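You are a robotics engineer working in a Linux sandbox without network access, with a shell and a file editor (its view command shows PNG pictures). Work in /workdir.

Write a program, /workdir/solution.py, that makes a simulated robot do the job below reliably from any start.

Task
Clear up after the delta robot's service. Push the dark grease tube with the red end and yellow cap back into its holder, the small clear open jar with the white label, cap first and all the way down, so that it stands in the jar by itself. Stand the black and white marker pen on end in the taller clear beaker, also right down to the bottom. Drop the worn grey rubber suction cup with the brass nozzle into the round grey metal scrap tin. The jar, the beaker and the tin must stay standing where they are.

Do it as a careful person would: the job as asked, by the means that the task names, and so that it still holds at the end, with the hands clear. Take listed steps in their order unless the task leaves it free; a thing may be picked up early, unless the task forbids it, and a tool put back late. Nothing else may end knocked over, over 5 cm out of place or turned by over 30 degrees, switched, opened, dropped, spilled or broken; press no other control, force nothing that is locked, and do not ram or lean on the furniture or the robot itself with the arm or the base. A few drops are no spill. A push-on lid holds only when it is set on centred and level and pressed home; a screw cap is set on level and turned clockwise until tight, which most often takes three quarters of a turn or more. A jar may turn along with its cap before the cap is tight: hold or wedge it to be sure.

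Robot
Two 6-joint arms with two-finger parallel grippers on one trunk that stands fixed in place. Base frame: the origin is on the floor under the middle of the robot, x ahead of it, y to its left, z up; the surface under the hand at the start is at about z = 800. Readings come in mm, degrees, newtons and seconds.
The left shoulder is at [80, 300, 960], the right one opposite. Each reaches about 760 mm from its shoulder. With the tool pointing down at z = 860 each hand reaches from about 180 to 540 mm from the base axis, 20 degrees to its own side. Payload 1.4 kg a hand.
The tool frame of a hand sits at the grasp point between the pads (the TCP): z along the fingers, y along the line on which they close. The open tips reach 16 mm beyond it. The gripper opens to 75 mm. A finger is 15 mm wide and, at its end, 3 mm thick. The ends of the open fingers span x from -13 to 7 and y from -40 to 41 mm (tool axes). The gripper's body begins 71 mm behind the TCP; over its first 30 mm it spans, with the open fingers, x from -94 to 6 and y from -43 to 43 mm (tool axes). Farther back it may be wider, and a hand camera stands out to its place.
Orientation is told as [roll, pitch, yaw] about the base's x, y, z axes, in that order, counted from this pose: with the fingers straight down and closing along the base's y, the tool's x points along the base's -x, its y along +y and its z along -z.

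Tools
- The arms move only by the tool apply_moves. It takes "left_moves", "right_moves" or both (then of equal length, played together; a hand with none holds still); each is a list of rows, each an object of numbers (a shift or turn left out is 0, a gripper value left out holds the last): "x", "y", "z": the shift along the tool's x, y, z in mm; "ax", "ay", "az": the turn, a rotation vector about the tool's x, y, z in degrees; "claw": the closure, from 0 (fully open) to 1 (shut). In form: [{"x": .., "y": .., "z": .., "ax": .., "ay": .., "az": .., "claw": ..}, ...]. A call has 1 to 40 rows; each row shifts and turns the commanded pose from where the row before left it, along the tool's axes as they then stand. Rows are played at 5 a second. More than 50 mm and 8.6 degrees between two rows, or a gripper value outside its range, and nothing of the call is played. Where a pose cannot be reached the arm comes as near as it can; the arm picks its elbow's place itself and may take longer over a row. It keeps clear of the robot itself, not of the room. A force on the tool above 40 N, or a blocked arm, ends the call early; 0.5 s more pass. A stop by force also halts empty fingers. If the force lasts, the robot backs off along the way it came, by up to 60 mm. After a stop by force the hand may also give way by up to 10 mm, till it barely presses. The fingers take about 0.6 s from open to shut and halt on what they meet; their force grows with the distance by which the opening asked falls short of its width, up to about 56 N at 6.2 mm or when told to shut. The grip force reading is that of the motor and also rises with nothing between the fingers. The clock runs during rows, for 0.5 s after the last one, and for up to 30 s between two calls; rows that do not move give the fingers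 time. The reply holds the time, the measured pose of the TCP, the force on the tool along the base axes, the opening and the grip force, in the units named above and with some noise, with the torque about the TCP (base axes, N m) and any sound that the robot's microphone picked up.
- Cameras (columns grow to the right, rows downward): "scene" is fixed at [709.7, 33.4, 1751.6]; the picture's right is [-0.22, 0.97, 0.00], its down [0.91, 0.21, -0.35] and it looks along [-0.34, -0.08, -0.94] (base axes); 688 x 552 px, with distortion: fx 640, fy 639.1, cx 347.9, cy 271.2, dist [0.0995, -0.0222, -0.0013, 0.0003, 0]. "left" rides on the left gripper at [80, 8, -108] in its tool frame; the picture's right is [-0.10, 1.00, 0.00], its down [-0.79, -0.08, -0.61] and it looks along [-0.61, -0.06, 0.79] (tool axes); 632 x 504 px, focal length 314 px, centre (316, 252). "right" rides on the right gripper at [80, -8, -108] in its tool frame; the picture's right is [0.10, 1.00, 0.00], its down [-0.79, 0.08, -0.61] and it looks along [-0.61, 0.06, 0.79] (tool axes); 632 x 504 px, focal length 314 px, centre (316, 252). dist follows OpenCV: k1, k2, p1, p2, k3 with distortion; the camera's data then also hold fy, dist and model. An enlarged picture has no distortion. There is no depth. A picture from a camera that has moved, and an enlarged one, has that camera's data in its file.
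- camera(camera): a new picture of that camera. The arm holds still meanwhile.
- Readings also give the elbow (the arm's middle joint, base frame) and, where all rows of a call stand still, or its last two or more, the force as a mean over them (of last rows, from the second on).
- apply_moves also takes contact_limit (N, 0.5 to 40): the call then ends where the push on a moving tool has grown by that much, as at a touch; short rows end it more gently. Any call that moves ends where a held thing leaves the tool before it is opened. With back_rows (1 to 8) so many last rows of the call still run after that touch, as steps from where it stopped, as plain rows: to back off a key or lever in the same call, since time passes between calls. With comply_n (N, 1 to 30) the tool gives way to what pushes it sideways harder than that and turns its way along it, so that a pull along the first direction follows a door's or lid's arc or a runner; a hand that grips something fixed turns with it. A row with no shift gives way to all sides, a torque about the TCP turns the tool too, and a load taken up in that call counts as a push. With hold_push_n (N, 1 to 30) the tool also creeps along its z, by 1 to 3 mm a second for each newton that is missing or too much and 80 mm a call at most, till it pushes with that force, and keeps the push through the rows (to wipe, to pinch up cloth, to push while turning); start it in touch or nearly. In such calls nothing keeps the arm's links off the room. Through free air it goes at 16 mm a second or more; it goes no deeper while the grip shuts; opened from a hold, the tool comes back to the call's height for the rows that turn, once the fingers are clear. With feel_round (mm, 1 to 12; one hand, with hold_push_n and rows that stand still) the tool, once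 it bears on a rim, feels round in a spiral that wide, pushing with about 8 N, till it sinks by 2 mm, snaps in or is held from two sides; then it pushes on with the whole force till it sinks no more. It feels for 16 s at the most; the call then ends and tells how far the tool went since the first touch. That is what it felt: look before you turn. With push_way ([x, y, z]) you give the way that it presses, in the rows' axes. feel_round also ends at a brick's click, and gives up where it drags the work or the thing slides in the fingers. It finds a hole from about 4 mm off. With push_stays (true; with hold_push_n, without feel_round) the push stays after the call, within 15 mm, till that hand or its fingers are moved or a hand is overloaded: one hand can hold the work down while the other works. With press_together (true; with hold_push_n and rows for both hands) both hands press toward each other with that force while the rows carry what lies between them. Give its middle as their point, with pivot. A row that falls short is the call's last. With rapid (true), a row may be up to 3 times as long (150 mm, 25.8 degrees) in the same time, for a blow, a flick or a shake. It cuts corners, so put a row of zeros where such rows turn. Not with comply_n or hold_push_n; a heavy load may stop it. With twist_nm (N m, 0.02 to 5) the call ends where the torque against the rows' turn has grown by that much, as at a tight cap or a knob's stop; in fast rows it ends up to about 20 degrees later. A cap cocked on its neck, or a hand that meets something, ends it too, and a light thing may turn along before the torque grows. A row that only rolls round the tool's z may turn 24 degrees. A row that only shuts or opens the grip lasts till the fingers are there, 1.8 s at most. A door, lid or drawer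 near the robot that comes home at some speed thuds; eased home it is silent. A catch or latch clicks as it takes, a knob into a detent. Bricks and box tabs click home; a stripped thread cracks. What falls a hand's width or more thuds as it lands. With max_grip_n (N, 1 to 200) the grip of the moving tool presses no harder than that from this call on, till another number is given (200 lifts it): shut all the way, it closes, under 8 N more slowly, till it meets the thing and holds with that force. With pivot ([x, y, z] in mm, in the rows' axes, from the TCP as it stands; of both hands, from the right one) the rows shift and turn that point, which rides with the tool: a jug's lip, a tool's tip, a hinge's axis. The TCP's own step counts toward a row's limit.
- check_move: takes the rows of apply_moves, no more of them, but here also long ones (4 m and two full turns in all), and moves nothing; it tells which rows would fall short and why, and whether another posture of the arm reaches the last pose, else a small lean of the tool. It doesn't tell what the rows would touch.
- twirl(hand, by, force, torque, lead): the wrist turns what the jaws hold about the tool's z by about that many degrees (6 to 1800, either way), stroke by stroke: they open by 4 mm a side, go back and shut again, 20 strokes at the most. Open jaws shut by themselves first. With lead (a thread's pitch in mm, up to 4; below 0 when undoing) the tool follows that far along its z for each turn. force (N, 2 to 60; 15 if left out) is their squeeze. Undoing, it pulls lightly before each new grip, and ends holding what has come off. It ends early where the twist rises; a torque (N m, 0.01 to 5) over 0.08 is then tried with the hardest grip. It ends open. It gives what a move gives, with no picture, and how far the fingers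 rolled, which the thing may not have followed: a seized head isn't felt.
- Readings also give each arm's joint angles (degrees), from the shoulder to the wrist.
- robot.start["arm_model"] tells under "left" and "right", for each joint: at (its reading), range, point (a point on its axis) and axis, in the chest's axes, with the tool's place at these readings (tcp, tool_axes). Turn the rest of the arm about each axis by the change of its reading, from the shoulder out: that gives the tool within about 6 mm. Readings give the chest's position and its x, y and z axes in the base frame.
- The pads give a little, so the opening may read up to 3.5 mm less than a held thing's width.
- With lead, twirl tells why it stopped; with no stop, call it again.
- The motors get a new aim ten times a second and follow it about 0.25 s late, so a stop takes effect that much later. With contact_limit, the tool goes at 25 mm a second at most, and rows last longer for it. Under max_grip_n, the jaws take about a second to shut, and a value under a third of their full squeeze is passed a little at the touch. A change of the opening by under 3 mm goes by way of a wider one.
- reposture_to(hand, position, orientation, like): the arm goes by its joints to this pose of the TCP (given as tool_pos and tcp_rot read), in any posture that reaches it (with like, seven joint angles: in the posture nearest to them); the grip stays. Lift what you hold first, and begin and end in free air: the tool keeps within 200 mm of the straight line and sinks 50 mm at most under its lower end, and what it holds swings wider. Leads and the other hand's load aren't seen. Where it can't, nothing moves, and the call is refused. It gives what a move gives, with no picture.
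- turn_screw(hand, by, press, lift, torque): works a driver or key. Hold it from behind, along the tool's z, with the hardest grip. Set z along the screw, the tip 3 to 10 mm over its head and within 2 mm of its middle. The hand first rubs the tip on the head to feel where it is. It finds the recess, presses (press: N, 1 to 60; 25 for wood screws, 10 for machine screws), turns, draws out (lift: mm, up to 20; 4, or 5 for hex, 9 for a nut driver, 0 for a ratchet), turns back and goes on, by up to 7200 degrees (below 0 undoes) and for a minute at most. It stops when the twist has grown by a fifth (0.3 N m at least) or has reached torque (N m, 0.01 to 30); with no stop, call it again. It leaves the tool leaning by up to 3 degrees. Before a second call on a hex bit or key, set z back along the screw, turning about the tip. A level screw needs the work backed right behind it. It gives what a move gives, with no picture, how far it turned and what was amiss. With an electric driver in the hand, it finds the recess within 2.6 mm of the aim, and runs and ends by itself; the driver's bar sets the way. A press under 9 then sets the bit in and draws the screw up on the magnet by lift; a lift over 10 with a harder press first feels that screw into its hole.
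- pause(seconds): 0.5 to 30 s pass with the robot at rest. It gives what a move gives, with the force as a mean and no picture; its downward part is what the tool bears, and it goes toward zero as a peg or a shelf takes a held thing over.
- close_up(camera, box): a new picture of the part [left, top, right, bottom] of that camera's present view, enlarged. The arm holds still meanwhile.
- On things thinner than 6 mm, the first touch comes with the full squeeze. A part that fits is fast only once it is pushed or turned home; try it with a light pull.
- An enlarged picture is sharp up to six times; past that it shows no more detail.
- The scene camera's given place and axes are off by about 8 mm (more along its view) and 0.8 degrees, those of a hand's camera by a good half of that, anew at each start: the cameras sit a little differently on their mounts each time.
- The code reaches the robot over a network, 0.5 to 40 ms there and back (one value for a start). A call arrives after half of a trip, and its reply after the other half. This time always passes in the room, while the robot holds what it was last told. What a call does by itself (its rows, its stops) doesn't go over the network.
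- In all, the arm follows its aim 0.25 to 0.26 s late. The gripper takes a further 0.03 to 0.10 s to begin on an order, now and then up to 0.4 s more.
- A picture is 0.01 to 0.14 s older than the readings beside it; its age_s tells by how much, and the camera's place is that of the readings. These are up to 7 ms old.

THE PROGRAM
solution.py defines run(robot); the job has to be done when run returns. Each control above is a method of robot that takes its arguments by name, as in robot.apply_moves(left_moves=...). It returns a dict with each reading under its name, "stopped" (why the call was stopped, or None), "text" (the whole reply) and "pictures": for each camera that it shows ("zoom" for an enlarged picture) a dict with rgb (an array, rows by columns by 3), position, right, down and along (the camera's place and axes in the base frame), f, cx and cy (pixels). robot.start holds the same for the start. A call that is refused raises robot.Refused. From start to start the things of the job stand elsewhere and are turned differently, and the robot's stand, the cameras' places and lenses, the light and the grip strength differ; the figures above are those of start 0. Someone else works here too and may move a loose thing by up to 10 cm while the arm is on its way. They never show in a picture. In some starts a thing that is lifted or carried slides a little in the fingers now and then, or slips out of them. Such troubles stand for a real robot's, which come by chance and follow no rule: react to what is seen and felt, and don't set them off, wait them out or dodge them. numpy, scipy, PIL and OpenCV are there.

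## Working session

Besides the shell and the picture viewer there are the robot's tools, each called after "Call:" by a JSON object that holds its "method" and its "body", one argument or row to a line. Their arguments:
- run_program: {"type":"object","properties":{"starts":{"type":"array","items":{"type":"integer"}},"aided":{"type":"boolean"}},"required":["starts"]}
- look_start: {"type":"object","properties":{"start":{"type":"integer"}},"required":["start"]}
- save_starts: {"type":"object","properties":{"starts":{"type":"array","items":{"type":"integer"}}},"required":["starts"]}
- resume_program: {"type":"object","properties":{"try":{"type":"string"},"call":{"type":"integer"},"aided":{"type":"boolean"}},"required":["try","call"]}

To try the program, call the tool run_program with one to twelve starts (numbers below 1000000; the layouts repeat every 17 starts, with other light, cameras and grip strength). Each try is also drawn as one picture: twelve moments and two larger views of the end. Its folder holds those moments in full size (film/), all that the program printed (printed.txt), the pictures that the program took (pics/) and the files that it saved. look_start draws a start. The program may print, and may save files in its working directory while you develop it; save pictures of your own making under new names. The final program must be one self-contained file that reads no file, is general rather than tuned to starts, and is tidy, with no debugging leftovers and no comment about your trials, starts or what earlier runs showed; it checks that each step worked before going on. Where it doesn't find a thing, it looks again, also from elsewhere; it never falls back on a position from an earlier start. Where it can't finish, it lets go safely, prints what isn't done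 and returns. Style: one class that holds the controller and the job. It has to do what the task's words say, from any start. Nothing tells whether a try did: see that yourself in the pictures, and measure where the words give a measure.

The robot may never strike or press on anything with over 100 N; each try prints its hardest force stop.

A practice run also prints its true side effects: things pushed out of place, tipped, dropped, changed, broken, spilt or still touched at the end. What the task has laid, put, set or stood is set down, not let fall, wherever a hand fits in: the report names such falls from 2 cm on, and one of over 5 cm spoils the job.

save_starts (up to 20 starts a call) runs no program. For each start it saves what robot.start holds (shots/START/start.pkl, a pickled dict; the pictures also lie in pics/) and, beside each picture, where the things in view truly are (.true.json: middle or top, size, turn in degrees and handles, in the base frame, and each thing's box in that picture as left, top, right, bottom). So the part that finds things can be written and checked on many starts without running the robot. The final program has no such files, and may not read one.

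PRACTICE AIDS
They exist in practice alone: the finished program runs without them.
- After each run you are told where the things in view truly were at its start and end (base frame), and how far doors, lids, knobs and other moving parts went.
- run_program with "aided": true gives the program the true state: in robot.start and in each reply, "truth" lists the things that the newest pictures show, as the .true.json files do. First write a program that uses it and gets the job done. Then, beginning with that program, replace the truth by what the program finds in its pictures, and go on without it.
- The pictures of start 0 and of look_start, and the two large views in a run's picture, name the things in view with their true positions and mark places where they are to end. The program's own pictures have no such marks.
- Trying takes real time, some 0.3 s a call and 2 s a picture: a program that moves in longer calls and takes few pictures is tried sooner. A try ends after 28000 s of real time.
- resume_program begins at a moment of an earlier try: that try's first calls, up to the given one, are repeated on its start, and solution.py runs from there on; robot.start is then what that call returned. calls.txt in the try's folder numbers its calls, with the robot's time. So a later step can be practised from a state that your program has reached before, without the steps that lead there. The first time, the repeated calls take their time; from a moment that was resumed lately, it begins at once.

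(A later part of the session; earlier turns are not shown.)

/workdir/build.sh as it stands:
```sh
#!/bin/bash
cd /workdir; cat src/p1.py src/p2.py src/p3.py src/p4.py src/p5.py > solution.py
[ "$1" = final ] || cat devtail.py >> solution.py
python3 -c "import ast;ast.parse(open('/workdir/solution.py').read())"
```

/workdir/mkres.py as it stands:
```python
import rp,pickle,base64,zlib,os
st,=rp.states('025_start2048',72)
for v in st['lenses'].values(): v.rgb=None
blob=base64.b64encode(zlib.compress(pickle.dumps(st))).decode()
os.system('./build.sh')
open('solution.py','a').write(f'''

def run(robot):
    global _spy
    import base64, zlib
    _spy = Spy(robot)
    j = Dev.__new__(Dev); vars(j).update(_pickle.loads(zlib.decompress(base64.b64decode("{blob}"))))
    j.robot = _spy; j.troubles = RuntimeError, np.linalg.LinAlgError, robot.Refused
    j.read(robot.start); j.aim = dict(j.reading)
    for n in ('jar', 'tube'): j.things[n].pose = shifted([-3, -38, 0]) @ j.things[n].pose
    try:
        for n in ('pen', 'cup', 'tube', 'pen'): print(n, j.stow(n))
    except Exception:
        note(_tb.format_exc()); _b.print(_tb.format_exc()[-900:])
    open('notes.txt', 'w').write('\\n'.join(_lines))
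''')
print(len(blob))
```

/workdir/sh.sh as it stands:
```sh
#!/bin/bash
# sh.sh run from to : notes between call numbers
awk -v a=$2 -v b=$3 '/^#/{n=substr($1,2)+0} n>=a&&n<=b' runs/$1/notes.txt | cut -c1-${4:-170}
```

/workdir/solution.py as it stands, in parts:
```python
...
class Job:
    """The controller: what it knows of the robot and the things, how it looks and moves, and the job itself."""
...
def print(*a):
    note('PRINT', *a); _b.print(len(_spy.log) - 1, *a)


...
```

Call:
{"method": "run_program", "body": {
  "starts": [3001,3005],
  "aided": true
}}

```text
start 3001: the program ran to its end; ended at 207 s after 156 calls; force stops 0; side effects: none; picture: runs/027_start3001/film.png
truly, at the start (base frame, mm): grease tube middle [420.0, 200.0, 875.0], turned -90.0 degrees; nut jar middle [480.0, 70.0, 834.0], turned -90.0 degrees; worn suction cup middle [508.0, -186.0, 823.0], turned -127.0 degrees; scrap tin middle [663.0, -55.0, 830.0], turned -60.0 degrees; marker pen middle [370.0, -70.0, 809.0], turned -90.0 degrees; water beaker middle [515.0, -52.0, 850.0], turned -81.0 degrees; down key middle [538.0, -292.0, 867.0], slid to -0.0 (shut 0.0, open 4.0); red reject tray middle [590.0, 350.0, 815.0], turned -93.0 degrees; up key middle [608.0, -292.0, 867.0], slid to -0.0 (shut 0.0, open 4.0); jog-right key middle [574.0, -428.0, 867.0], slid to -0.0 (shut 0.0, open 4.0); home key middle [538.0, -480.0, 867.0], slid to -0.0 (shut 0.0, open 4.0); sample tile middle [590.0, 185.0, 809.0], turned -89.0 degrees; blue tile tray middle [590.0, 185.0, 815.0], turned -88.0 degrees; in key middle [616.0, -385.0, 867.0], slid to -0.0 (shut 0.0, open 4.0); spray bottle middle [550.0, 510.0, 935.0], turned -10.0 degrees; turn key middle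 [602.0, -480.0, 867.0], slid to -0.0 (shut 0.0, open 4.0)
truly, at the end (base frame, mm): grease tube middle [482.0, 68.0, 879.0], turned -30.0 degrees; nut jar middle [480.0, 70.0, 834.0], turned -90.0 degrees; worn suction cup middle [675.0, -51.0, 838.0], turned -64.0 degrees; scrap tin middle [663.0, -55.0, 830.0], turned -60.0 degrees; marker pen middle [517.0, -46.0, 871.0], turned 31.0 degrees; water beaker middle [515.0, -52.0, 850.0], turned -81.0 degrees; down key middle [538.0, -292.0, 867.0], slid to -0.0 (shut 0.0, open 4.0); out key middle [530.0, -385.0, 867.0], slid to -0.0 (shut 0.0, open 4.0); spray bottle trigger middle [514.0, 516.0, 1025.0], turned to -0.0 degrees (shut 0.0, open 20.0); jog-left key middle [574.0, -342.0, 867.0], slid to -0.0 (shut 0.0, open 4.0); home key middle [538.0, -480.0, 867.0], slid to -0.0 (shut 0.0, open 4.0); jog-right key middle [574.0, -428.0, 867.0], slid to -0.0 (shut 0.0, open 4.0); up key middle [608.0, -292.0, 867.0], slid to -0.0 (shut 0.0, open 4.0); spray bottle middle [550.0, 510.0, 935.0], turned -10.0 degrees; red reject tray middle [590.0, 350.0, 815.0], turned -93.0 degrees; sample tile middle [590.0, 185.0, 809.0], turned -89.0 degrees
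truly, parts that move: down key slides from 0 (shut) to 4 (open) mm: -0 at the start, -0 to -0 on the way, -0 at the end; up key slides from 0 (shut) to 4 (open) mm: -0 at the start, -0 to -0 on the way, -0 at the end; jog-right key slides from 0 (shut) to 4 (open) mm: -0 at the start, -0 to -0 on the way, -0 at the end; home key slides from 0 (shut) to 4 (open) mm: -0 at the start, -0 to -0 on the way, -0 at the end; in key slides from 0 (shut) to 4 (open) mm: -0 at the start, -0 to -0 on the way, -0 at the end; turn key slides from 0 (shut) to 4 (open) mm: -0 at the start, -0 to -0 on the way, -0 at the end; cycle stop key slides from 0 (shut) to 4 (open) mm: -0 at the start, -0 to -0 on the way, -0 at the end; start key slides from 0 (shut) to 4 (open) mm: -0 at the start, -0 to -0 on the way, -0 at the end
calls 157 cpu 52

start 3005: the program ran to its end; ended at 223 s after 166 calls; force stops 0; side effects: none; picture: runs/027_start3005/film.png
truly, at the start (base frame, mm): grease tube middle [470.0, 200.0, 875.0], turned -90.0 degrees; nut jar middle [530.0, 70.0, 834.0], turned -90.0 degrees; worn suction cup middle [584.0, -180.0, 823.0], turned 51.0 degrees; scrap tin middle [711.0, -36.0, 830.0], turned -46.0 degrees; marker pen middle [420.0, -70.0, 809.0], turned -90.0 degrees; water beaker middle [576.0, -35.0, 850.0], turned -43.0 degrees; down key middle [588.0, -292.0, 867.0], slid to -0.0 (shut 0.0, open 4.0); out key middle [580.0, -385.0, 867.0], slid to -0.0 (shut 0.0, open 4.0); jog-left key middle [624.0, -342.0, 867.0], slid to -0.0 (shut 0.0, open 4.0); jog-right key middle [624.0, -428.0, 867.0], slid to -0.0 (shut 0.0, open 4.0); home key middle [588.0, -480.0, 867.0], slid to -0.0 (shut 0.0, open 4.0); red reject tray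 middle [640.0, 350.0, 815.0], turned -93.0 degrees; up key middle [658.0, -292.0, 867.0], slid to -0.0 (shut 0.0, open 4.0); sample tile middle [640.0, 185.0, 809.0], turned -89.0 degrees; in key middle [666.0, -385.0, 867.0], slid to -0.0 (shut 0.0, open 4.0); blue tile tray middle [640.0, 185.0, 815.0], turned -88.0 degrees
truly, at the end (base frame, mm): grease tube middle [532.0, 69.0, 879.0], turned -30.0 degrees; nut jar middle [530.0, 70.0, 834.0], turned -90.0 degrees; worn suction cup middle [720.0, -30.0, 838.0], turned 111.0 degrees; scrap tin middle [711.0, -36.0, 830.0], turned -46.0 degrees; marker pen middle [578.0, -33.0, 871.0], turned 37.0 degrees; water beaker middle [576.0, -35.0, 850.0], turned -43.0 degrees; down key middle [588.0, -292.0, 867.0], slid to -0.0 (shut 0.0, open 4.0); out key middle [580.0, -385.0, 867.0], slid to -0.0 (shut 0.0, open 4.0); spray bottle trigger middle [564.0, 516.0, 1025.0], turned to -0.0 degrees (shut 0.0, open 20.0); jog-left key middle [624.0, -342.0, 867.0], slid to -0.0 (shut 0.0, open 4.0); home key middle [588.0, -480.0, 867.0], slid to -0.0 (shut 0.0, open 4.0); jog-right key middle [624.0, -428.0, 867.0], slid to -0.0 (shut 0.0, open 4.0); up key middle [658.0, -292.0, 867.0], slid to -0.0 (shut 0.0, open 4.0); spray bottle middle [600.0, 510.0, 935.0], turned -10.0 degrees; red reject tray middle [640.0, 350.0, 815.0], turned -93.0 degrees; cycle stop key middle [588.0, -535.0, 867.0], slid to -0.0 (shut 0.0, open 4.0)
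truly, parts that move: down key slides from 0 (shut) to 4 (open) mm: -0 at the start, -0 to -0 on the way, -0 at the end; out key slides from 0 (shut) to 4 (open) mm: -0 at the start, -0 to -0 on the way, -0 at the end; jog-left key slides from 0 (shut) to 4 (open) mm: -0 at the start, -0 to -0 on the way, -0 at the end; jog-right key slides from 0 (shut) to 4 (open) mm: -0 at the start, -0 to -0 on the way, -0 at the end; home key slides from 0 (shut) to 4 (open) mm: -0 at the start, -0 to -0 on the way, -0 at the end; up key slides from 0 (shut) to 4 (open) mm: -0 at the start, -0 to -0 on the way, -0 at the end; in key slides from 0 (shut) to 4 (open) mm: -0 at the start, -0 to -0 on the way, -0 at the end; cycle stop key slides from 0 (shut) to 4 (open) mm: -0 at the start, -0 to -0 on the way, -0 at the end
calls 167 cpu 52
```

```bash
cd /workdir && for r in 027_start3001 027_start3005; do grep "HELD pen\|PRINT" runs/$r/notes.txt | cut -c1-150; done; grep -A12 "GRASP pen" runs/027_start3001/notes.txt >/dev/null; awk '/GRASP pen/{f=1} f&&/^#.*move/{print}' runs/027_start3001/notes.txt | sed -n 9,20p | cut -c1-130
```

```text
     HELD pen [-1.7  1.3  7.5] 17
     HELD pen [-1.6  1.5  7. ] 17
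     HELD pen [-1.6  1.6  6.8] 17
     HELD pen [-1.7  1.6  7.5] 17
     HELD pen [-1.5  1.2  6.7] 15
     HELD pen [-1.5  1.3  6.6] 15
     HELD pen [-1.7  1.4  7. ] 15
     HELD pen [-1.8  1.5  7.4] 15
#69 move right 4 rows t 93.8 pos [ 366.3 -121.6  814. ] F [-3.6 -2.8  6.1] gap 33.0 2.1  
#70 move right 4 rows t 95.5 pos [ 366.2 -120.   814.3] F [-2.3 -1.8  6.2] gap 19.3 29.9  
#71 move right 5 rows t 97.0 pos [ 362.4 -121.7  834.9] F [-0.3  0.3 -2.1] gap 19.2 29.6  
#72 move right 13 rows t 100.2 pos [ 363.2 -122.5  948. ] F [ 1.9  0.3 -1.2] gap 19.2 30.0  
#73 move right 4 rows t 101.5 pos [ 363.3 -121.8  950.3] F [ 2.9  1.3 -0.7] gap 20.0 5.2  
#74 move right 5 rows t 103.5 pos [ 363.8 -121.9  955.9] F [ 0.7 -0.8  0.9] gap 20.0 5.0  
#75 move right 5 rows t 105.5 pos [ 364.  -122.3  955.7] F [ 0.4 -0.5  1.1] gap 20.0 4.5  
#76 move right 5 rows t 107.0 pos [ 365.1 -121.8  957.4] F [1.  0.1 0.9] gap 20.0 4.2  
#77 move right 4 rows t 108.3 pos [ 363.6 -122.1  954.4] F [2.3 0.3 0.9] gap 19.3 27.3  
#79 move right 40 rows t 117.5 pos [ 515.7  -56.7 1042. ] F [2.7 1.2 1.7] gap 19.3 27.6  
#80 move right 2 rows t 118.4 pos [ 516.5  -56.8 1042.1] F [ 2.5 -0.7  0.8] gap 19.3 26.9  
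#84 move right 4 rows t 121.3 pos [ 515.4  -56.7 1031.3] F [ 0.4 -0.1  1.8] gap 19.3 27.3  
```

```bash
cd /workdir && python3 mkres.py && cat >> solution.py <<'E'

_wd = Job.ways_down
_first = []
def ways_down(s, hand, name, swing):
    w, h = _wd(s, hand, name, swing)
    if len(w): _first.append(swing)
    print('swing', swing, len(w))
    return (w[:0] if swing * _first[0] > 0 else w, h) if _first else (w, h)
Job.ways_down = ways_down
E
```

```text
128844
```

Call:
{"method": "resume_program", "body": {
  "try": "024_start2048",
  "call": 89,
  "aided": true
}}

```text
start 2048: the program ran to its end; ended at 225 s after 78 calls; force stops 0; side effects: none; picture: runs/028_start2048/film.png
truly, at the start (base frame, mm): grease tube middle [420.0, 250.0, 875.0], turned -90.0 degrees; nut jar middle [480.0, 120.0, 834.0], turned -90.0 degrees; worn suction cup middle [478.0, -81.0, 823.0], turned 115.0 degrees; scrap tin middle [579.0, 2.0, 830.0], turned -174.0 degrees; marker pen middle [370.0, -20.0, 809.0], turned -90.0 degrees; water beaker middle [577.0, -124.0, 850.0], turned -123.0 degrees; out key middle [530.0, -335.0, 867.0], slid to -0.0 (shut 0.0, open 4.0); down key middle [538.0, -242.0, 867.0], slid to -0.0 (shut 0.0, open 4.0); jog-left key middle [574.0, -292.0, 867.0], slid to -0.0 (shut 0.0, open 4.0); home key middle [538.0, -430.0, 867.0], slid to -0.0 (shut 0.0, open 4.0); jog-right key middle [574.0, -378.0, 867.0], slid to -0.0 (shut 0.0, open 4.0); up key middle [608.0, -242.0, 867.0], slid to -0.0 (shut 0.0, open 4.0); cycle stop key middle [538.0, -485.0, 867.0], slid to -0.0 (shut 0.0, open 4.0); turn key middle [602.0, -430.0, 867.0], slid to -0.0 (shut 0.0, open 4.0); start key middle [602.0, -485.0, 867.0],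 slid to -0.0 (shut 0.0, open 4.0); reset key middle [538.0, -540.0, 867.0], slid to -0.0 (shut 0.0, open 4.0)
truly, at the end (base frame, mm): grease tube middle [477.0, 82.0, 879.0], turned -140.0 degrees; nut jar middle [477.0, 82.0, 834.0], turned -87.0 degrees; worn suction cup middle [598.0, 6.0, 838.0], turned 127.0 degrees; scrap tin middle [580.0, 3.0, 830.0], turned -174.0 degrees; marker pen middle [561.0, -130.0, 870.0], turned 20.0 degrees; water beaker middle [577.0, -124.0, 850.0], turned -123.0 degrees; out key middle [530.0, -335.0, 867.0], slid to -0.0 (shut 0.0, open 4.0); down key middle [538.0, -242.0, 867.0], slid to -0.0 (shut 0.0, open 4.0); home key middle [538.0, -430.0, 867.0], slid to -0.0 (shut 0.0, open 4.0); jog-left key middle [574.0, -292.0, 867.0], slid to -0.0 (shut 0.0, open 4.0); jog-right key middle [574.0, -378.0, 867.0], slid to -0.0 (shut 0.0, open 4.0); cycle stop key middle [538.0, -485.0, 867.0], slid to -0.0 (shut 0.0, open 4.0); spray bottle trigger middle [514.0, 566.0, 1025.0], turned to -0.0 degrees (shut 0.0, open 20.0); up key middle [608.0, -242.0, 867.0], slid to -0.0 (shut 0.0, open 4.0); sample tile middle [590.0, 235.0, 809.0], turned -89.0 degrees; blue tile tray middle [590.0, 235.0, 815.0], turned -88.0 degrees
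truly, parts that move: out key slides from 0 (shut) to 4 (open) mm: -0 at the start, -0 to -0 on the way, -0 at the end; down key slides from 0 (shut) to 4 (open) mm: -0 at the start, -0 to -0 on the way, -0 at the end; jog-left key slides from 0 (shut) to 4 (open) mm: -0 at the start, -0 to -0 on the way, -0 at the end; home key slides from 0 (shut) to 4 (open) mm: -0 at the start, -0 to -0 on the way, -0 at the end; jog-right key slides from 0 (shut) to 4 (open) mm: -0 at the start, -0 to -0 on the way, -0 at the end; up key slides from 0 (shut) to 4 (open) mm: -0 at the start, -0 to -0 on the way, -0 at the end; cycle stop key slides from 0 (shut) to 4 (open) mm: -0 at the start, -0 to -0 on the way, -0 at the end; turn key slides from 0 (shut) to 4 (open) mm: -0 at the start, -0 to -0 on the way, -0 at the end
5 SLIDE pen [ 13.6   0.4  23.1  -1.  -67.3   1.6] err [4.8 8.4 1.5] tilt 67/136
29 pen None
73 cup None
75 tube None
78 pen None
```

```bash
cd /workdir && ./sh.sh 028_start2048 5 29 170 | grep -v "learn\|camera {" | cut -c1-150
```

```text
     check scene there .88 pen 0.59/0.74 pen 0.82/0.71 pen 0.82/0.71 pen+ 0.82/0.73 err [11.   9.3 -9.4] tilt 67/136
     check right there pen 0.68/0.87 pen+ 0.67/0.86 err [4.8 8.4 1.2] tilt 68/136
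     check left there pen 0.62/0.71 pen+ 0.64/0.71 err [4.8 8.4 1.5] tilt 67/136
PRINT SLIDE pen [ 13.6   0.4  23.1  -1.  -67.3   1.6] err [4.8 8.4 1.5] tilt 67/136
     HELD pen [-3.5 -0.2  1.5] 143
#6 move right 17 rows t 138.7 pos [ 541.1 -137.7 1076.8] F [-2.3  0.  -1.7] gap 15.6 25.8  
     reached right off [ 1.4  0.8 -0.2  0.  -0.6  0.3] lead [-1.5 -1.2  0.3  0.   0.6 -0.3]
     check right there pen 0.77/0.86 pen+ 0.77/0.86 err [4.1 7.2 0.1] tilt 16/102
     HELD pen [-3.3 -0.3  1.4] 143
     check right hidden beaker 0.48/0.28 beaker+ 0.48/0.28 err [ 3.3  8.2 -0.3] tilt 0/0
     check left hidden beaker 0.35/1.00 beaker+ 0.35/1.00 err [ 3.8  9.3 -0.3] tilt 0/0
     check scene there beaker 0.79/0.34 beaker+ 0.79/0.33 err [ 3.5  8.9 -0.3] tilt 0/0
#10 move right 4 rows t 141.8 pos [ 542.8 -139.3 1048.5] F [4.1 2.1 2.9] gap 15.6 25.7  
     reached right off [ 4.  -0.7  6.8 -0.   1.2 -0.2] lead [-5.1 -1.1 -6.3  0.1 -0.7 -0.1]
#11 move right 3 rows t 143.0 pos [ 542.  -139.2 1043.2] F [4.6 3.  2.2] gap 15.6 25.8  
     reached right off [ 0.4 -0.5  0.9  0.1 -0.1 -0.2] lead [-5.5 -0.6 -7.2  0.  -0.6  0.1]
     check right there pen 0.77/0.87 pen+ 0.78/0.87 err [4.3 8.1 1.4] tilt 15/101
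     HELD pen [-3.5 -0.3  1.5] 143
     check right there beaker 0.67/0.62 beaker+ 0.62/0.64 err [ 3.6  9.  -0.3] tilt 0/0
     check left hidden beaker 0.37/0.99 beaker+ 0.43/0.97 err [ 3.4  8.8 -0.3] tilt 0/0
     check scene there beaker 0.73/0.31 beaker+ 0.73/0.31 err [ 3.2  8.6 -0.3] tilt 0/0
#15 move right 6 rows t 146.2 pos [ 541.3 -139.  1010.6] F [6.5 2.3 2. ] gap 15.6 25.7  
     reached right off [ 0.4 -0.2  0.7  0.   0.4 -0.1] lead [-6.1 -0.3 -7.7  0.  -1.1  0.2]
     check right there pen 0.77/0.87 pen+ 0.78/0.87 err [4.2 9.1 1.6] tilt 14/101
     HELD pen [-4.  -0.3  1.7] 144
     check right there beaker 0.65/0.71 beaker+ 0.66/0.71 err [ 3.2  8.7 -0.2] tilt 0/0
     check left hidden beaker 0.38/0.96 beaker+ 0.41/0.96 err [ 3.1  8.5 -0.2] tilt 0/0
     check scene hidden  err [ 2.9  8.4 -0.2] tilt 0/0
#19 move right 11 rows t 150.7 pos [ 539.7 -139.2  945.1] F [5.8 3.1 1.3] gap 15.6 26.0  
#20 move right 2 rows t 151.6 pos [ 539.8 -138.5  944.5] F [-7.  -2.  -3.2] gap 15.6 25.6  
#21 move right 2 rows t 152.5 pos [ 539.9 -138.6  944.7] F [-4.2 -1.1 -1.3] gap 15.6 25.6  
#22 move right 2 rows t 153.4 pos [ 541.5 -137.3  946.7] F [-5.  -0.9 -2.4] gap 15.6 25.9  
     reached right off [-3.1  0.5 -1.9 -0.  -0.5  0.2] lead [-2.4  0.6  0.6  0.1  0.4 -0.2]
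#23 move right 4 rows t 154.8 pos [ 543.3 -137.1  945.7] F [-1.  -0.1  1.2] gap 15.6 25.6  
     reached right off [-4.5 -0.5 -2.8  0.  -0.2  0. ] lead [ 2.1  1.2  3.4  0.1  0.6 -0.2]
RELEASE pen err [ 4.   8.9 -0.3] tilt 16/102 truth [563.0, -129.0, 876.0] holder err [ 2.9  8.4 -0.2] tilt 0/0
#24 move right 4 rows t 156.3 pos [ 543.  -136.7  944.6] F [-1.9 -0.8 -0.2] gap 39.6 0.1  
#25 move right 8 rows t 158.4 pos [ 512.4 -147.3  987.8] F [-0.2  0.3 -1.8] gap 39.6 0.0  
     reached right off [ 6.  -0.1 10.1  0.   0.7 -0. ] lead [-4.5  0.5 -7.3  0.1 -0.4 -0.1]
#26 move right 14 rows t 161.8 pos [ 256.5 -290.  1009.3] F [1.9 0.5 1.3] gap 74.6 0.0  
     reached right off [ 2.8 -3.2  2.1  0.6 -0.4 -0.1] lead [-2.8  3.2 -1.9 -0.5  0.4  0. ]
     check scene there jar 0.68/0.90 jar+ 0.69/0.90 err [0.7 9.1 0. ] tilt 0/0
     check scene there tin 0.77/1.00 tin+ 0.77/1.00 err [2.8 9.6 0.1] tilt 0/0
     check scene there cup 0.78/1.00 cup+ 0.78/1.00 err [ 1.6  7.8 -0.1] tilt 0/0
     check scene there beaker 0.82/1.00 beaker+ 0.82/1.00 err [ 2.8  8.2 -0.2] tilt 0/0
#28 close_up {'camera': 'scene', 'box': [398, 203, 549, 324]}
     cands pen []
#29 close_up {'camera': 'left', 'box': [198, 139, 329, 243]}
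     cands pen [(0.69, 568, -126, 869), (0.68, 562, -118, 871), (0.67, 566, -123, 870), (0.58, 560, -116, 872)]
INSIDE pen True err [ 7.7  3.7 -0.8] tilt 17/104
PRINT pen None
```

```bash
cd /workdir && cat >> solution.py <<'E'

_st = Job.settings
Job.settings = lambda s, *a: _st(s, *a) if _first else []
E
```

```text
(no output)
```

Call:
{"method": "resume_program", "body": {
  "try": "024_start2048",
  "call": 89,
  "aided": true
}}

```text
start 2048: the program ran to its end; ended at 270 s after 101 calls; force stops 0; side effects: none; picture: runs/029_start2048/film.png
truly, at the start (base frame, mm): grease tube middle [420.0, 250.0, 875.0], turned -90.0 degrees; nut jar middle [480.0, 120.0, 834.0], turned -90.0 degrees; worn suction cup middle [478.0, -81.0, 823.0], turned 115.0 degrees; scrap tin middle [579.0, 2.0, 830.0], turned -174.0 degrees; marker pen middle [370.0, -20.0, 809.0], turned -90.0 degrees; water beaker middle [577.0, -124.0, 850.0], turned -123.0 degrees; out key middle [530.0, -335.0, 867.0], slid to -0.0 (shut 0.0, open 4.0); down key middle [538.0, -242.0, 867.0], slid to -0.0 (shut 0.0, open 4.0); jog-left key middle [574.0, -292.0, 867.0], slid to -0.0 (shut 0.0, open 4.0); home key middle [538.0, -430.0, 867.0], slid to -0.0 (shut 0.0, open 4.0); jog-right key middle [574.0, -378.0, 867.0], slid to -0.0 (shut 0.0, open 4.0); up key middle [608.0, -242.0, 867.0], slid to -0.0 (shut 0.0, open 4.0); cycle stop key middle [538.0, -485.0, 867.0], slid to -0.0 (shut 0.0, open 4.0); turn key middle [602.0, -430.0, 867.0], slid to -0.0 (shut 0.0, open 4.0); start key middle [602.0, -485.0, 867.0], slid to -0.0 (shut 0.0, open 4.0); reset key middle [538.0, -540.0, 867.0], slid to -0.0 (shut 0.0, open 4.0)
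truly, at the end (base frame, mm): grease tube middle [477.0, 82.0, 879.0], turned -140.0 degrees; nut jar middle [477.0, 82.0, 834.0], turned -87.0 degrees; worn suction cup middle [597.0, 6.0, 836.0], turned 146.0 degrees; scrap tin middle [579.0, 2.0, 830.0], turned -174.0 degrees; marker pen middle [580.0, -124.0, 871.0], turned -144.0 degrees; water beaker middle [577.0, -124.0, 850.0], turned -123.0 degrees; out key middle [530.0, -335.0, 867.0], slid to -0.0 (shut 0.0, open 4.0); down key middle [538.0, -242.0, 867.0], slid to -0.0 (shut 0.0, open 4.0); home key middle [538.0, -430.0, 867.0], slid to -0.0 (shut 0.0, open 4.0); jog-left key middle [574.0, -292.0, 867.0], slid to -0.0 (shut 0.0, open 4.0); jog-right key middle [574.0, -378.0, 867.0], slid to -0.0 (shut 0.0, open 4.0); cycle stop key middle [538.0, -485.0, 867.0], slid to -0.0 (shut 0.0, open 4.0); spray bottle trigger middle [514.0, 566.0, 1025.0], turned to -0.0 degrees (shut 0.0, open 20.0); up key middle [608.0, -242.0, 867.0], slid to -0.0 (shut 0.0, open 4.0); sample tile middle [590.0, 235.0, 809.0], turned -89.0 degrees; blue tile tray middle [590.0, 235.0, 815.0], turned -88.0 degrees
truly, parts that move: out key slides from 0 (shut) to 4 (open) mm: -0 at the start, -0 to -0 on the way, -0 at the end; down key slides from 0 (shut) to 4 (open) mm: -0 at the start, -0 to -0 on the way, -0 at the end; jog-left key slides from 0 (shut) to 4 (open) mm: -0 at the start, -0 to -0 on the way, -0 at the end; home key slides from 0 (shut) to 4 (open) mm: -0 at the start, -0 to -0 on the way, -0 at the end; jog-right key slides from 0 (shut) to 4 (open) mm: -0 at the start, -0 to -0 on the way, -0 at the end; up key slides from 0 (shut) to 4 (open) mm: -0 at the start, -0 to -0 on the way, -0 at the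 end; cycle stop key slides from 0 (shut) to 4 (open) mm: -0 at the start, -0 to -0 on the way, -0 at the end; turn key slides from 0 (shut) to 4 (open) mm: -0 at the start, -0 to -0 on the way, -0 at the end
5 SLIDE pen [ 17.8   0.4  25.3  -1.5 -63.9   2.5] err [4.4 7.8 1.8] tilt 64/148
5 PUTDOWN pen
5 swing 0 0
5 swing -15 0
5 swing 15 0
5 swing -30 0
5 swing 30 20
5 swing -45 0
5 swing 45 19
5 swing -60 0
5 swing 60 20
5 swing -75 20
13 TROUBLE the pen cannot be brought into the beaker as it was held
54 pen None
97 cup None
99 tube None
101 pen None
```

```bash
cd /workdir && ./build.sh
```

```text
(no output)
```

Call:
{"method": "run_program", "body": {
  "starts": [3100,3101,3102,3103,3104,3105,3106,3107,3108,3109,3110,3111],
  "aided": true
}}

```text
start 3100: the program ran to its end; ended at 187 s after 146 calls; force stops 0; side effects: none; picture: runs/030_start3100/film.png
truly, at the start (base frame, mm): grease tube middle [420.0, 200.0, 875.0], turned -90.0 degrees; nut jar middle [480.0, 70.0, 834.0], turned -90.0 degrees; worn suction cup middle [597.0, -211.0, 823.0], turned -100.0 degrees; scrap tin middle [685.0, -67.0, 830.0], turned 9.0 degrees; marker pen middle [370.0, -70.0, 809.0], turned -90.0 degrees; water beaker middle [511.0, -40.0, 850.0], turned 8.0 degrees; down key middle [538.0, -292.0, 867.0], slid to -0.0 (shut 0.0, open 4.0); out key middle [530.0, -385.0, 867.0], slid to -0.0 (shut 0.0, open 4.0); jog-left key middle [574.0, -342.0, 867.0], slid to -0.0 (shut 0.0, open 4.0); up key middle [608.0, -292.0, 867.0], slid to -0.0 (shut 0.0, open 4.0); red reject tray middle [590.0, 350.0, 815.0], turned -93.0 degrees; jog-right key middle [574.0, -428.0, 867.0], slid to -0.0 (shut 0.0, open 4.0); home key middle [538.0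, -480.0, 867.0], slid to -0.0 (shut 0.0, open 4.0); in key middle [616.0, -385.0, 867.0], slid to -0.0 (shut 0.0, open 4.0); sample tile middle [590.0, 185.0, 809.0], turned -89.0 degrees; blue tile tray middle [590.0, 185.0, 815.0], turned -88.0 degrees
truly, at the end (base frame, mm): grease tube middle [482.0, 67.0, 879.0], turned -31.0 degrees; nut jar middle [480.0, 70.0, 834.0], turned -90.0 degrees; worn suction cup middle [687.0, -67.0, 837.0], turned 96.0 degrees; scrap tin middle [687.0, -67.0, 830.0], turned 9.0 degrees; marker pen middle [512.0, -37.0, 871.0], turned 35.0 degrees; water beaker middle [511.0, -40.0, 850.0], turned 8.0 degrees; down key middle [538.0, -292.0, 867.0], slid to -0.0 (shut 0.0, open 4.0); out key middle [530.0, -385.0, 867.0], slid to -0.0 (shut 0.0, open 4.0); spray bottle trigger middle [514.0, 516.0, 1025.0], turned to -0.0 degrees (shut 0.0, open 20.0); jog-left key middle [574.0, -342.0, 867.0], slid to -0.0 (shut 0.0, open 4.0); home key middle [538.0, -480.0, 867.0], slid to -0.0 (shut 0.0, open 4.0); jog-right key middle [574.0, -428.0, 867.0], slid to -0.0 (shut 0.0, open 4.0); up key middle [608.0, -292.0, 867.0], slid to -0.0 (shut 0.0, open 4.0); spray bottle middle [550.0, 510.0, 935.0], turned -10.0 degrees; in key middle [616.0, -385.0, 867.0], slid to -0.0 (shut 0.0, open 4.0); red reject tray middle [590.0, 350.0, 815.0], turned -93.0 degrees
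truly, parts that move: down key slides from 0 (shut) to 4 (open) mm: -0 at the start, -0 to -0 on the way, -0 at the end; out key slides from 0 (shut) to 4 (open) mm: -0 at the start, -0 to -0 on the way, -0 at the end; jog-left key slides from 0 (shut) to 4 (open) mm: -0 at the start, -0 to -0 on the way, -0 at the end; up key slides from 0 (shut) to 4 (open) mm: -0 at the start, -0 to -0 on the way, -0 at the end; jog-right key slides from 0 (shut) to 4 (open) mm: -0 at the start, -0 to -0 on the way, -0 at the end; home key slides from 0 (shut) to 4 (open) mm: -0 at the start, -0 to -0 on the way, -0 at the end; in key slides from 0 (shut) to 4 (open) mm: -0 at the start, -0 to -0 on the way, -0 at the end; turn key slides from 0 (shut) to 4 (open) mm: -0 at the start, -0 to -0 on the way, -0 at the end
calls 147 cpu 40

start 3101: the program ran to its end; ended at 181 s after 131 calls; force stops 0; side effects: none; picture: runs/030_start3101/film.png
truly, at the start (base frame, mm): grease tube middle [420.0, 250.0, 875.0], turned -90.0 degrees; nut jar middle [480.0, 120.0, 834.0], turned -90.0 degrees; worn suction cup middle [519.0, -153.0, 823.0], turned 87.0 degrees; scrap tin middle [592.0, 58.0, 830.0], turned 105.0 degrees; marker pen middle [370.0, -20.0, 809.0], turned -90.0 degrees; water beaker middle [609.0, -103.0, 850.0], turned 22.0 degrees; out key middle [530.0, -335.0, 867.0], slid to -0.0 (shut 0.0, open 4.0); down key middle [538.0, -242.0, 867.0], slid to -0.0 (shut 0.0, open 4.0); jog-left key middle [574.0, -292.0, 867.0], slid to -0.0 (shut 0.0, open 4.0); home key middle [538.0, -430.0, 867.0], slid to -0.0 (shut 0.0, open 4.0); up key middle [608.0, -242.0, 867.0], slid to -0.0 (shut 0.0, open 4.0); cycle stop key middle [538.0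, -485.0, 867.0], slid to -0.0 (shut 0.0, open 4.0); turn key middle [602.0, -430.0, 867.0], slid to -0.0 (shut 0.0, open 4.0); start key middle [602.0, -485.0, 867.0], slid to -0.0 (shut 0.0, open 4.0); sample tile middle [590.0, 235.0, 809.0], turned -89.0 degrees; blue tile tray middle [590.0, 235.0, 815.0], turned -88.0 degrees
truly, at the end (base frame, mm): grease tube middle [484.0, 123.0, 879.0], turned -141.0 degrees; nut jar middle [480.0, 120.0, 834.0], turned -90.0 degrees; worn suction cup middle [600.0, 69.0, 838.0], turned 144.0 degrees; scrap tin middle [593.0, 58.0, 830.0], turned 105.0 degrees; marker pen middle [612.0, -102.0, 871.0], turned 25.0 degrees; water beaker middle [609.0, -103.0, 850.0], turned 22.0 degrees; out key middle [530.0, -335.0, 867.0], slid to -0.0 (shut 0.0, open 4.0); down key middle [538.0, -242.0, 867.0], slid to -0.0 (shut 0.0, open 4.0); jog-left key middle [574.0, -292.0, 867.0], slid to -0.0 (shut 0.0, open 4.0); home key middle [538.0, -430.0, 867.0], slid to -0.0 (shut 0.0, open 4.0); jog-right key middle [574.0, -378.0, 867.0], slid to -0.0 (shut 0.0, open 4.0); cycle stop key middle [538.0, -485.0, 867.0], slid to -0.0 (shut 0.0, open 4.0); up key middle [608.0, -242.0, 867.0], slid to -0.0 (shut 0.0, open 4.0); spray bottle trigger middle [514.0, 566.0, 1025.0], turned to -0.0 degrees (shut 0.0, open 20.0); in key middle [616.0, -335.0, 867.0], slid to -0.0 (shut 0.0, open 4.0); sample tile middle [590.0, 235.0, 809.0], turned -89.0 degrees
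truly, parts that move: out key slides from 0 (shut) to 4 (open) mm: -0 at the start, -0 to -0 on the way, -0 at the end; down key slides from 0 (shut) to 4 (open) mm: -0 at the start, -0 to -0 on the way, -0 at the end; jog-left key slides from 0 (shut) to 4 (open) mm: -0 at the start, -0 to -0 on the way, -0 at the end; home key slides from 0 (shut) to 4 (open) mm: -0 at the start, -0 to -0 on the way, -0 at the end; up key slides from 0 (shut) to 4 (open) mm: -0 at the start, -0 to -0 on the way, -0 at the end; cycle stop key slides from 0 (shut) to 4 (open) mm: -0 at the start, -0 to -0 on the way, -0 at the end; turn key slides from 0 (shut) to 4 (open) mm: -0 at the start, -0 to -0 on the way, -0 at the end; start key slides from 0 (shut) to 4 (open) mm: -0 at the start, -0 to -0 on the way, -0 at the end
calls 132 cpu 46

start 3102: the program ran to its end; ended at 196 s after 156 calls; force stops 0; side effects: none; picture: runs/030_start3102/film.png
truly, at the start (base frame, mm): grease tube middle [420.0, 250.0, 875.0], turned -90.0 degrees; nut jar middle [480.0, 120.0, 834.0], turned -90.0 degrees; worn suction cup middle [478.0, -81.0, 823.0], turned 115.0 degrees; scrap tin middle [579.0, 2.0, 830.0], turned -174.0 degrees; marker pen middle [370.0, -20.0, 809.0], turned -90.0 degrees; water beaker middle [577.0, -124.0, 850.0], turned -123.0 degrees; out key middle [530.0, -335.0, 867.0], slid to -0.0 (shut 0.0, open 4.0); down key middle [538.0, -242.0, 867.0], slid to -0.0 (shut 0.0, open 4.0); jog-left key middle [574.0, -292.0, 867.0], slid to -0.0 (shut 0.0, open 4.0); home key middle [538.0, -430.0, 867.0], slid to -0.0 (shut 0.0, open 4.0); jog-right key middle [574.0, -378.0, 867.0], slid to -0.0 (shut 0.0, open 4.0); up key middle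 [608.0, -242.0, 867.0], slid to -0.0 (shut 0.0, open 4.0); in key middle [616.0, -335.0, 867.0], slid to -0.0 (shut 0.0, open 4.0); cycle stop key middle [538.0, -485.0, 867.0], slid to -0.0 (shut 0.0, open 4.0); turn key middle [602.0, -430.0, 867.0], slid to -0.0 (shut 0.0, open 4.0); start key middle [602.0, -485.0, 867.0], slid to -0.0 (shut 0.0, open 4.0)
truly, at the end (base frame, mm): grease tube middle [482.0, 124.0, 879.0], turned -142.0 degrees; nut jar middle [480.0, 120.0, 834.0], turned -90.0 degrees; worn suction cup middle [596.0, 10.0, 838.0], turned 128.0 degrees; scrap tin middle [579.0, 2.0, 830.0], turned -174.0 degrees; marker pen middle [578.0, -122.0, 871.0], turned 15.0 degrees; water beaker middle [577.0, -124.0, 850.0], turned -123.0 degrees; out key middle [530.0, -335.0, 867.0], slid to -0.0 (shut 0.0, open 4.0); down key middle [538.0, -242.0, 867.0], slid to -0.0 (shut 0.0, open 4.0); jog-left key middle [574.0, -292.0, 867.0], slid to -0.0 (shut 0.0, open 4.0); home key middle [538.0, -430.0, 867.0], slid to -0.0 (shut 0.0, open 4.0); jog-right key middle [574.0, -378.0, 867.0], slid to -0.0 (shut 0.0, open 4.0); spray bottle trigger middle [514.0, 566.0, 1025.0], turned to -0.0 degrees (shut 0.0, open 20.0); cycle stop key middle [538.0, -485.0, 867.0], slid to -0.0 (shut 0.0, open 4.0); sample tile middle [590.0, 235.0, 809.0], turned -89.0 degrees; blue tile tray middle [590.0, 235.0, 815.0], turned -88.0 degrees; up key middle [608.0, -242.0, 867.0], slid to -0.0 (shut 0.0, open 4.0)
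truly, parts that move: out key slides from 0 (shut) to 4 (open) mm: -0 at the start, -0 to -0 on the way, -0 at the end; down key slides from 0 (shut) to 4 (open) mm: -0 at the start, -0 to -0 on the way, -0 at the end; jog-left key slides from 0 (shut) to 4 (open) mm: -0 at the start, -0 to -0 on the way, -0 at the end; home key slides from 0 (shut) to 4 (open) mm: -0 at the start, -0 to -0 on the way, -0 at the end; jog-right key slides from 0 (shut) to 4 (open) mm: -0 at the start, -0 to -0 on the way, -0 at the end; up key slides from 0 (shut) to 4 (open) mm: -0 at the start, -0 to -0 on the way, -0 at the end; in key slides from 0 (shut) to 4 (open) mm: -0 at the start, -0 to -0 on the way, -0 at the end; cycle stop key slides from 0 (shut) to 4 (open) mm: -0 at the start, -0 to -0 on the way, -0 at the end
calls 157 cpu 50

start 3103: the program ran to its end; ended at 187 s after 145 calls; force stops 0; side effects: none; picture: runs/030_start3103/film.png
truly, at the start (base frame, mm): grease tube middle [420.0, 200.0, 875.0], turned -90.0 degrees; nut jar middle [480.0, 70.0, 834.0], turned -90.0 degrees; worn suction cup middle [508.0, -186.0, 823.0], turned -127.0 degrees; scrap tin middle [663.0, -55.0, 830.0], turned -60.0 degrees; marker pen middle [370.0, -70.0, 809.0], turned -90.0 degrees; water beaker middle [515.0, -52.0, 850.0], turned -81.0 degrees; down key middle [538.0, -292.0, 867.0], slid to -0.0 (shut 0.0, open 4.0); out key middle [530.0, -385.0, 867.0], slid to -0.0 (shut 0.0, open 4.0); jog-left key middle [574.0, -342.0, 867.0], slid to -0.0 (shut 0.0, open 4.0); red reject tray middle [590.0, 350.0, 815.0], turned -93.0 degrees; up key middle [608.0, -292.0, 867.0], slid to -0.0 (shut 0.0, open 4.0); jog-right key middle [574.0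, -428.0, 867.0], slid to -0.0 (shut 0.0, open 4.0); home key middle [538.0, -480.0, 867.0], slid to -0.0 (shut 0.0, open 4.0); sample tile middle [590.0, 185.0, 809.0], turned -89.0 degrees; blue tile tray middle [590.0, 185.0, 815.0], turned -88.0 degrees; in key middle [616.0, -385.0, 867.0], slid to -0.0 (shut 0.0, open 4.0)
truly, at the end (base frame, mm): grease tube middle [483.0, 67.0, 879.0], turned -30.0 degrees; nut jar middle [480.0, 70.0, 834.0], turned -90.0 degrees; worn suction cup middle [669.0, -51.0, 838.0], turned -65.0 degrees; scrap tin middle [663.0, -55.0, 830.0], turned -60.0 degrees; marker pen middle [515.0, -52.0, 871.0], turned 35.0 degrees; water beaker middle [515.0, -52.0, 850.0], turned -81.0 degrees; down key middle [538.0, -292.0, 867.0], slid to -0.0 (shut 0.0, open 4.0); out key middle [530.0, -385.0, 867.0], slid to -0.0 (shut 0.0, open 4.0); spray bottle trigger middle [514.0, 516.0, 1025.0], turned to -0.0 degrees (shut 0.0, open 20.0); jog-left key middle [574.0, -342.0, 867.0], slid to -0.0 (shut 0.0, open 4.0); home key middle [538.0, -480.0, 867.0], slid to -0.0 (shut 0.0, open 4.0); up key middle [608.0, -292.0, 867.0], slid to -0.0 (shut 0.0, open 4.0); jog-right key middle [574.0, -428.0, 867.0], slid to -0.0 (shut 0.0, open 4.0); spray bottle middle [550.0, 510.0, 935.0], turned -10.0 degrees; red reject tray middle [590.0, 350.0, 815.0], turned -93.0 degrees; sample tile middle [590.0, 185.0, 809.0], turned -89.0 degrees
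truly, parts that move: down key slides from 0 (shut) to 4 (open) mm: -0 at the start, -0 to -0 on the way, -0 at the end; out key slides from 0 (shut) to 4 (open) mm: -0 at the start, -0 to -0 on the way, -0 at the end; jog-left key slides from 0 (shut) to 4 (open) mm: -0 at the start, -0 to -0 on the way, -0 at the end; up key slides from 0 (shut) to 4 (open) mm: -0 at the start, -0 to -0 on the way, -0 at the end; jog-right key slides from 0 (shut) to 4 (open) mm: -0 at the start, -0 to -0 on the way, -0 at the end; home key slides from 0 (shut) to 4 (open) mm: -0 at the start, -0 to -0 on the way, -0 at the end; in key slides from 0 (shut) to 4 (open) mm: -0 at the start, -0 to -0 on the way, -0 at the end; cycle stop key slides from 0 (shut) to 4 (open) mm: -0 at the start, -0 to -0 on the way, -0 at the end
calls 146 cpu 44

start 3104: the program ran to its end; ended at 179 s after 135 calls; force stops 0; side effects: none; picture: runs/030_start3104/film.png
truly, at the start (base frame, mm): grease tube middle [420.0, 200.0, 875.0], turned -90.0 degrees; nut jar middle [480.0, 70.0, 834.0], turned -90.0 degrees; worn suction cup middle [531.0, -172.0, 823.0], turned 27.0 degrees; scrap tin middle [708.0, -92.0, 830.0], turned -41.0 degrees; marker pen middle [370.0, -70.0, 809.0], turned -90.0 degrees; water beaker middle [509.0, -33.0, 850.0], turned -69.0 degrees; down key middle [538.0, -292.0, 867.0], slid to -0.0 (shut 0.0, open 4.0); jog-left key middle [574.0, -342.0, 867.0], slid to -0.0 (shut 0.0, open 4.0); up key middle [608.0, -292.0, 867.0], slid to -0.0 (shut 0.0, open 4.0); red reject tray middle [590.0, 350.0, 815.0], turned -93.0 degrees; jog-right key middle [574.0, -428.0, 867.0], slid to -0.0 (shut 0.0, open 4.0); home key middle [538.0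, -480.0, 867.0], slid to -0.0 (shut 0.0, open 4.0); in key middle [616.0, -385.0, 867.0], slid to -0.0 (shut 0.0, open 4.0); sample tile middle [590.0, 185.0, 809.0], turned -89.0 degrees; blue tile tray middle [590.0, 185.0, 815.0], turned -88.0 degrees; spray bottle middle [550.0, 510.0, 935.0], turned -10.0 degrees
truly, at the end (base frame, mm): grease tube middle [483.0, 68.0, 879.0], turned -30.0 degrees; nut jar middle [480.0, 70.0, 834.0], turned -90.0 degrees; worn suction cup middle [712.0, -93.0, 838.0], turned 53.0 degrees; scrap tin middle [708.0, -92.0, 830.0], turned -41.0 degrees; marker pen middle [512.0, -34.0, 871.0], turned 34.0 degrees; water beaker middle [509.0, -33.0, 850.0], turned -69.0 degrees; down key middle [538.0, -292.0, 867.0], slid to -0.0 (shut 0.0, open 4.0); out key middle [530.0, -385.0, 867.0], slid to -0.0 (shut 0.0, open 4.0); spray bottle trigger middle [514.0, 516.0, 1025.0], turned to -0.0 degrees (shut 0.0, open 20.0); jog-left key middle [574.0, -342.0, 867.0], slid to -0.0 (shut 0.0, open 4.0); home key middle [538.0, -480.0, 867.0], slid to -0.0 (shut 0.0, open 4.0); up key middle [608.0, -292.0, 867.0], slid to -0.0 (shut 0.0, open 4.0); jog-right key middle [574.0, -428.0, 867.0], slid to -0.0 (shut 0.0, open 4.0); spray bottle middle [550.0, 510.0, 935.0], turned -10.0 degrees; red reject tray middle [590.0, 350.0, 815.0], turned -93.0 degrees; in key middle [616.0, -385.0, 867.0], slid to -0.0 (shut 0.0, open 4.0)
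truly, parts that move: down key slides from 0 (shut) to 4 (open) mm: -0 at the start, -0 to -0 on the way, -0 at the end; jog-left key slides from 0 (shut) to 4 (open) mm: -0 at the start, -0 to -0 on the way, -0 at the end; up key slides from 0 (shut) to 4 (open) mm: -0 at the start, -0 to -0 on the way, -0 at the end; jog-right key slides from 0 (shut) to 4 (open) mm: -0 at the start, -0 to -0 on the way, -0 at the end; home key slides from 0 (shut) to 4 (open) mm: -0 at the start, -0 to -0 on the way, -0 at the end; in key slides from 0 (shut) to 4 (open) mm: -0 at the start, -0 to -0 on the way, -0 at the end; turn key slides from 0 (shut) to 4 (open) mm: -0 at the start, -0 to -0 on the way, -0 at the end; cycle stop key slides from 0 (shut) to 4 (open) mm: -0 at the start, -0 to -0 on the way, -0 at the end
calls 136 cpu 48

start 3105: the program ran to its end; ended at 223 s after 168 calls; force stops 0; side effects: none; picture: runs/030_start3105/film.png
truly, at the start (base frame, mm): grease tube middle [420.0, 250.0, 875.0], turned -90.0 degrees; nut jar middle [480.0, 120.0, 834.0], turned -90.0 degrees; worn suction cup middle [480.0, -153.0, 823.0], turned 41.0 degrees; scrap tin middle [647.0, 42.0, 830.0], turned -83.0 degrees; marker pen middle [370.0, -20.0, 809.0], turned -90.0 degrees; water beaker middle [598.0, -120.0, 850.0], turned -50.0 degrees; out key middle [530.0, -335.0, 867.0], slid to -0.0 (shut 0.0, open 4.0); down key middle [538.0, -242.0, 867.0], slid to -0.0 (shut 0.0, open 4.0); jog-left key middle [574.0, -292.0, 867.0], slid to -0.0 (shut 0.0, open 4.0); home key middle [538.0, -430.0, 867.0], slid to -0.0 (shut 0.0, open 4.0); up key middle [608.0, -242.0, 867.0], slid to -0.0 (shut 0.0, open 4.0); in key middle [616.0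, -335.0, 867.0], slid to -0.0 (shut 0.0, open 4.0); cycle stop key middle [538.0, -485.0, 867.0], slid to -0.0 (shut 0.0, open 4.0); start key middle [602.0, -485.0, 867.0], slid to -0.0 (shut 0.0, open 4.0); reset key middle [538.0, -540.0, 867.0], slid to -0.0 (shut 0.0, open 4.0); sample tile middle [590.0, 235.0, 809.0], turned -89.0 degrees
truly, at the end (base frame, mm): grease tube middle [483.0, 122.0, 879.0], turned -139.0 degrees; nut jar middle [480.0, 120.0, 834.0], turned -90.0 degrees; worn suction cup middle [657.0, 49.0, 838.0], turned 111.0 degrees; scrap tin middle [647.0, 42.0, 830.0], turned -83.0 degrees; marker pen middle [605.0, -120.0, 871.0], turned -16.0 degrees; water beaker middle [598.0, -120.0, 850.0], turned -50.0 degrees; out key middle [530.0, -335.0, 867.0], slid to -0.0 (shut 0.0, open 4.0); down key middle [538.0, -242.0, 867.0], slid to -0.0 (shut 0.0, open 4.0); jog-left key middle [574.0, -292.0, 867.0], slid to -0.0 (shut 0.0, open 4.0); home key middle [538.0, -430.0, 867.0], slid to -0.0 (shut 0.0, open 4.0); jog-right key middle [574.0, -378.0, 867.0], slid to -0.0 (shut 0.0, open 4.0); cycle stop key middle [538.0, -485.0, 867.0], slid to -0.0 (shut 0.0, open 4.0); spray bottle trigger middle [514.0, 566.0, 1025.0], turned to -0.0 degrees (shut 0.0, open 20.0); up key middle [608.0, -242.0, 867.0], slid to -0.0 (shut 0.0, open 4.0); in key middle [616.0, -335.0, 867.0], slid to -0.0 (shut 0.0, open 4.0); sample tile middle [590.0, 235.0, 809.0], turned -89.0 degrees
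truly, parts that move: out key slides from 0 (shut) to 4 (open) mm: -0 at the start, -0 to -0 on the way, -0 at the end; down key slides from 0 (shut) to 4 (open) mm: -0 at the start, -0 to -0 on the way, -0 at the end; jog-left key slides from 0 (shut) to 4 (open) mm: -0 at the start, -0 to -0 on the way, -0 at the end; home key slides from 0 (shut) to 4 (open) mm: -0 at the start, -0 to -0 on the way, -0 at the end; up key slides from 0 (shut) to 4 (open) mm: -0 at the start, -0 to -0 on the way, -0 at the end; in key slides from 0 (shut) to 4 (open) mm: -0 at the start, -0 to -0 on the way, -0 at the end; cycle stop key slides from 0 (shut) to 4 (open) mm: -0 at the start, -0 to -0 on the way, -0 at the end; start key slides from 0 (shut) to 4 (open) mm: -0 at the start, -0 to -0 on the way, -0 at the end
71 TROUBLE the right arm did not get where it should: stopped in row 5 (right hand): the held thing left the tool; the co
calls 169 cpu 51

start 3106: the program ran to its end; ended at 216 s after 164 calls; force stops 0; side effects: none; picture: runs/030_start3106/film.png
truly, at the start (base frame, mm): grease tube middle [420.0, 200.0, 875.0], turned -90.0 degrees; nut jar middle [480.0, 70.0, 834.0], turned -90.0 degrees; worn suction cup middle [549.0, -162.0, 823.0], turned -152.0 degrees; scrap tin middle [697.0, -98.0, 830.0], turned 7.0 degrees; marker pen middle [370.0, -70.0, 809.0], turned -90.0 degrees; water beaker middle [527.0, -23.0, 850.0], turned 8.0 degrees; down key middle [538.0, -292.0, 867.0], slid to -0.0 (shut 0.0, open 4.0); out key middle [530.0, -385.0, 867.0], slid to -0.0 (shut 0.0, open 4.0); jog-left key middle [574.0, -342.0, 867.0], slid to -0.0 (shut 0.0, open 4.0); red reject tray middle [590.0, 350.0, 815.0], turned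 -93.0 degrees; up key middle [608.0, -292.0, 867.0], slid to -0.0 (shut 0.0, open 4.0); jog-right key middle [574.0, -428.0, 867.0], slid to -0.0 (shut 0.0, open 4.0); home key middle [538.0, -480.0, 867.0], slid to -0.0 (shut 0.0, open 4.0); in key middle [616.0, -385.0, 867.0], slid to -0.0 (shut 0.0, open 4.0); sample tile middle [590.0, 185.0, 809.0], turned -89.0 degrees; blue tile tray middle [590.0, 185.0, 815.0], turned -88.0 degrees
truly, at the end (base frame, mm): grease tube middle [483.0, 69.0, 879.0], turned -30.0 degrees; nut jar middle [480.0, 70.0, 834.0], turned -90.0 degrees; worn suction cup middle [715.0, -98.0, 838.0], turned -151.0 degrees; scrap tin middle [697.0, -98.0, 830.0], turned 7.0 degrees; marker pen middle [531.0, -21.0, 871.0], turned -172.0 degrees; water beaker middle [527.0, -23.0, 850.0], turned 8.0 degrees; down key middle [538.0, -292.0, 867.0], slid to -0.0 (shut 0.0, open 4.0); out key middle [530.0, -385.0, 867.0], slid to -0.0 (shut 0.0, open 4.0); spray bottle trigger middle [514.0, 516.0, 1025.0], turned to -0.0 degrees (shut 0.0, open 20.0); jog-left key middle [574.0, -342.0, 867.0], slid to -0.0 (shut 0.0, open 4.0); home key middle [538.0, -480.0, 867.0], slid to -0.0 (shut 0.0, open 4.0); jog-right key middle [574.0, -428.0, 867.0], slid to -0.0 (shut 0.0, open 4.0); up key middle [608.0, -292.0, 867.0], slid to -0.0 (shut 0.0, open 4.0); spray bottle middle [550.0, 510.0, 935.0], turned -10.0 degrees; red reject tray middle [590.0, 350.0, 815.0], turned -93.0 degrees; sample tile middle [590.0, 185.0, 809.0], turned -89.0 degrees
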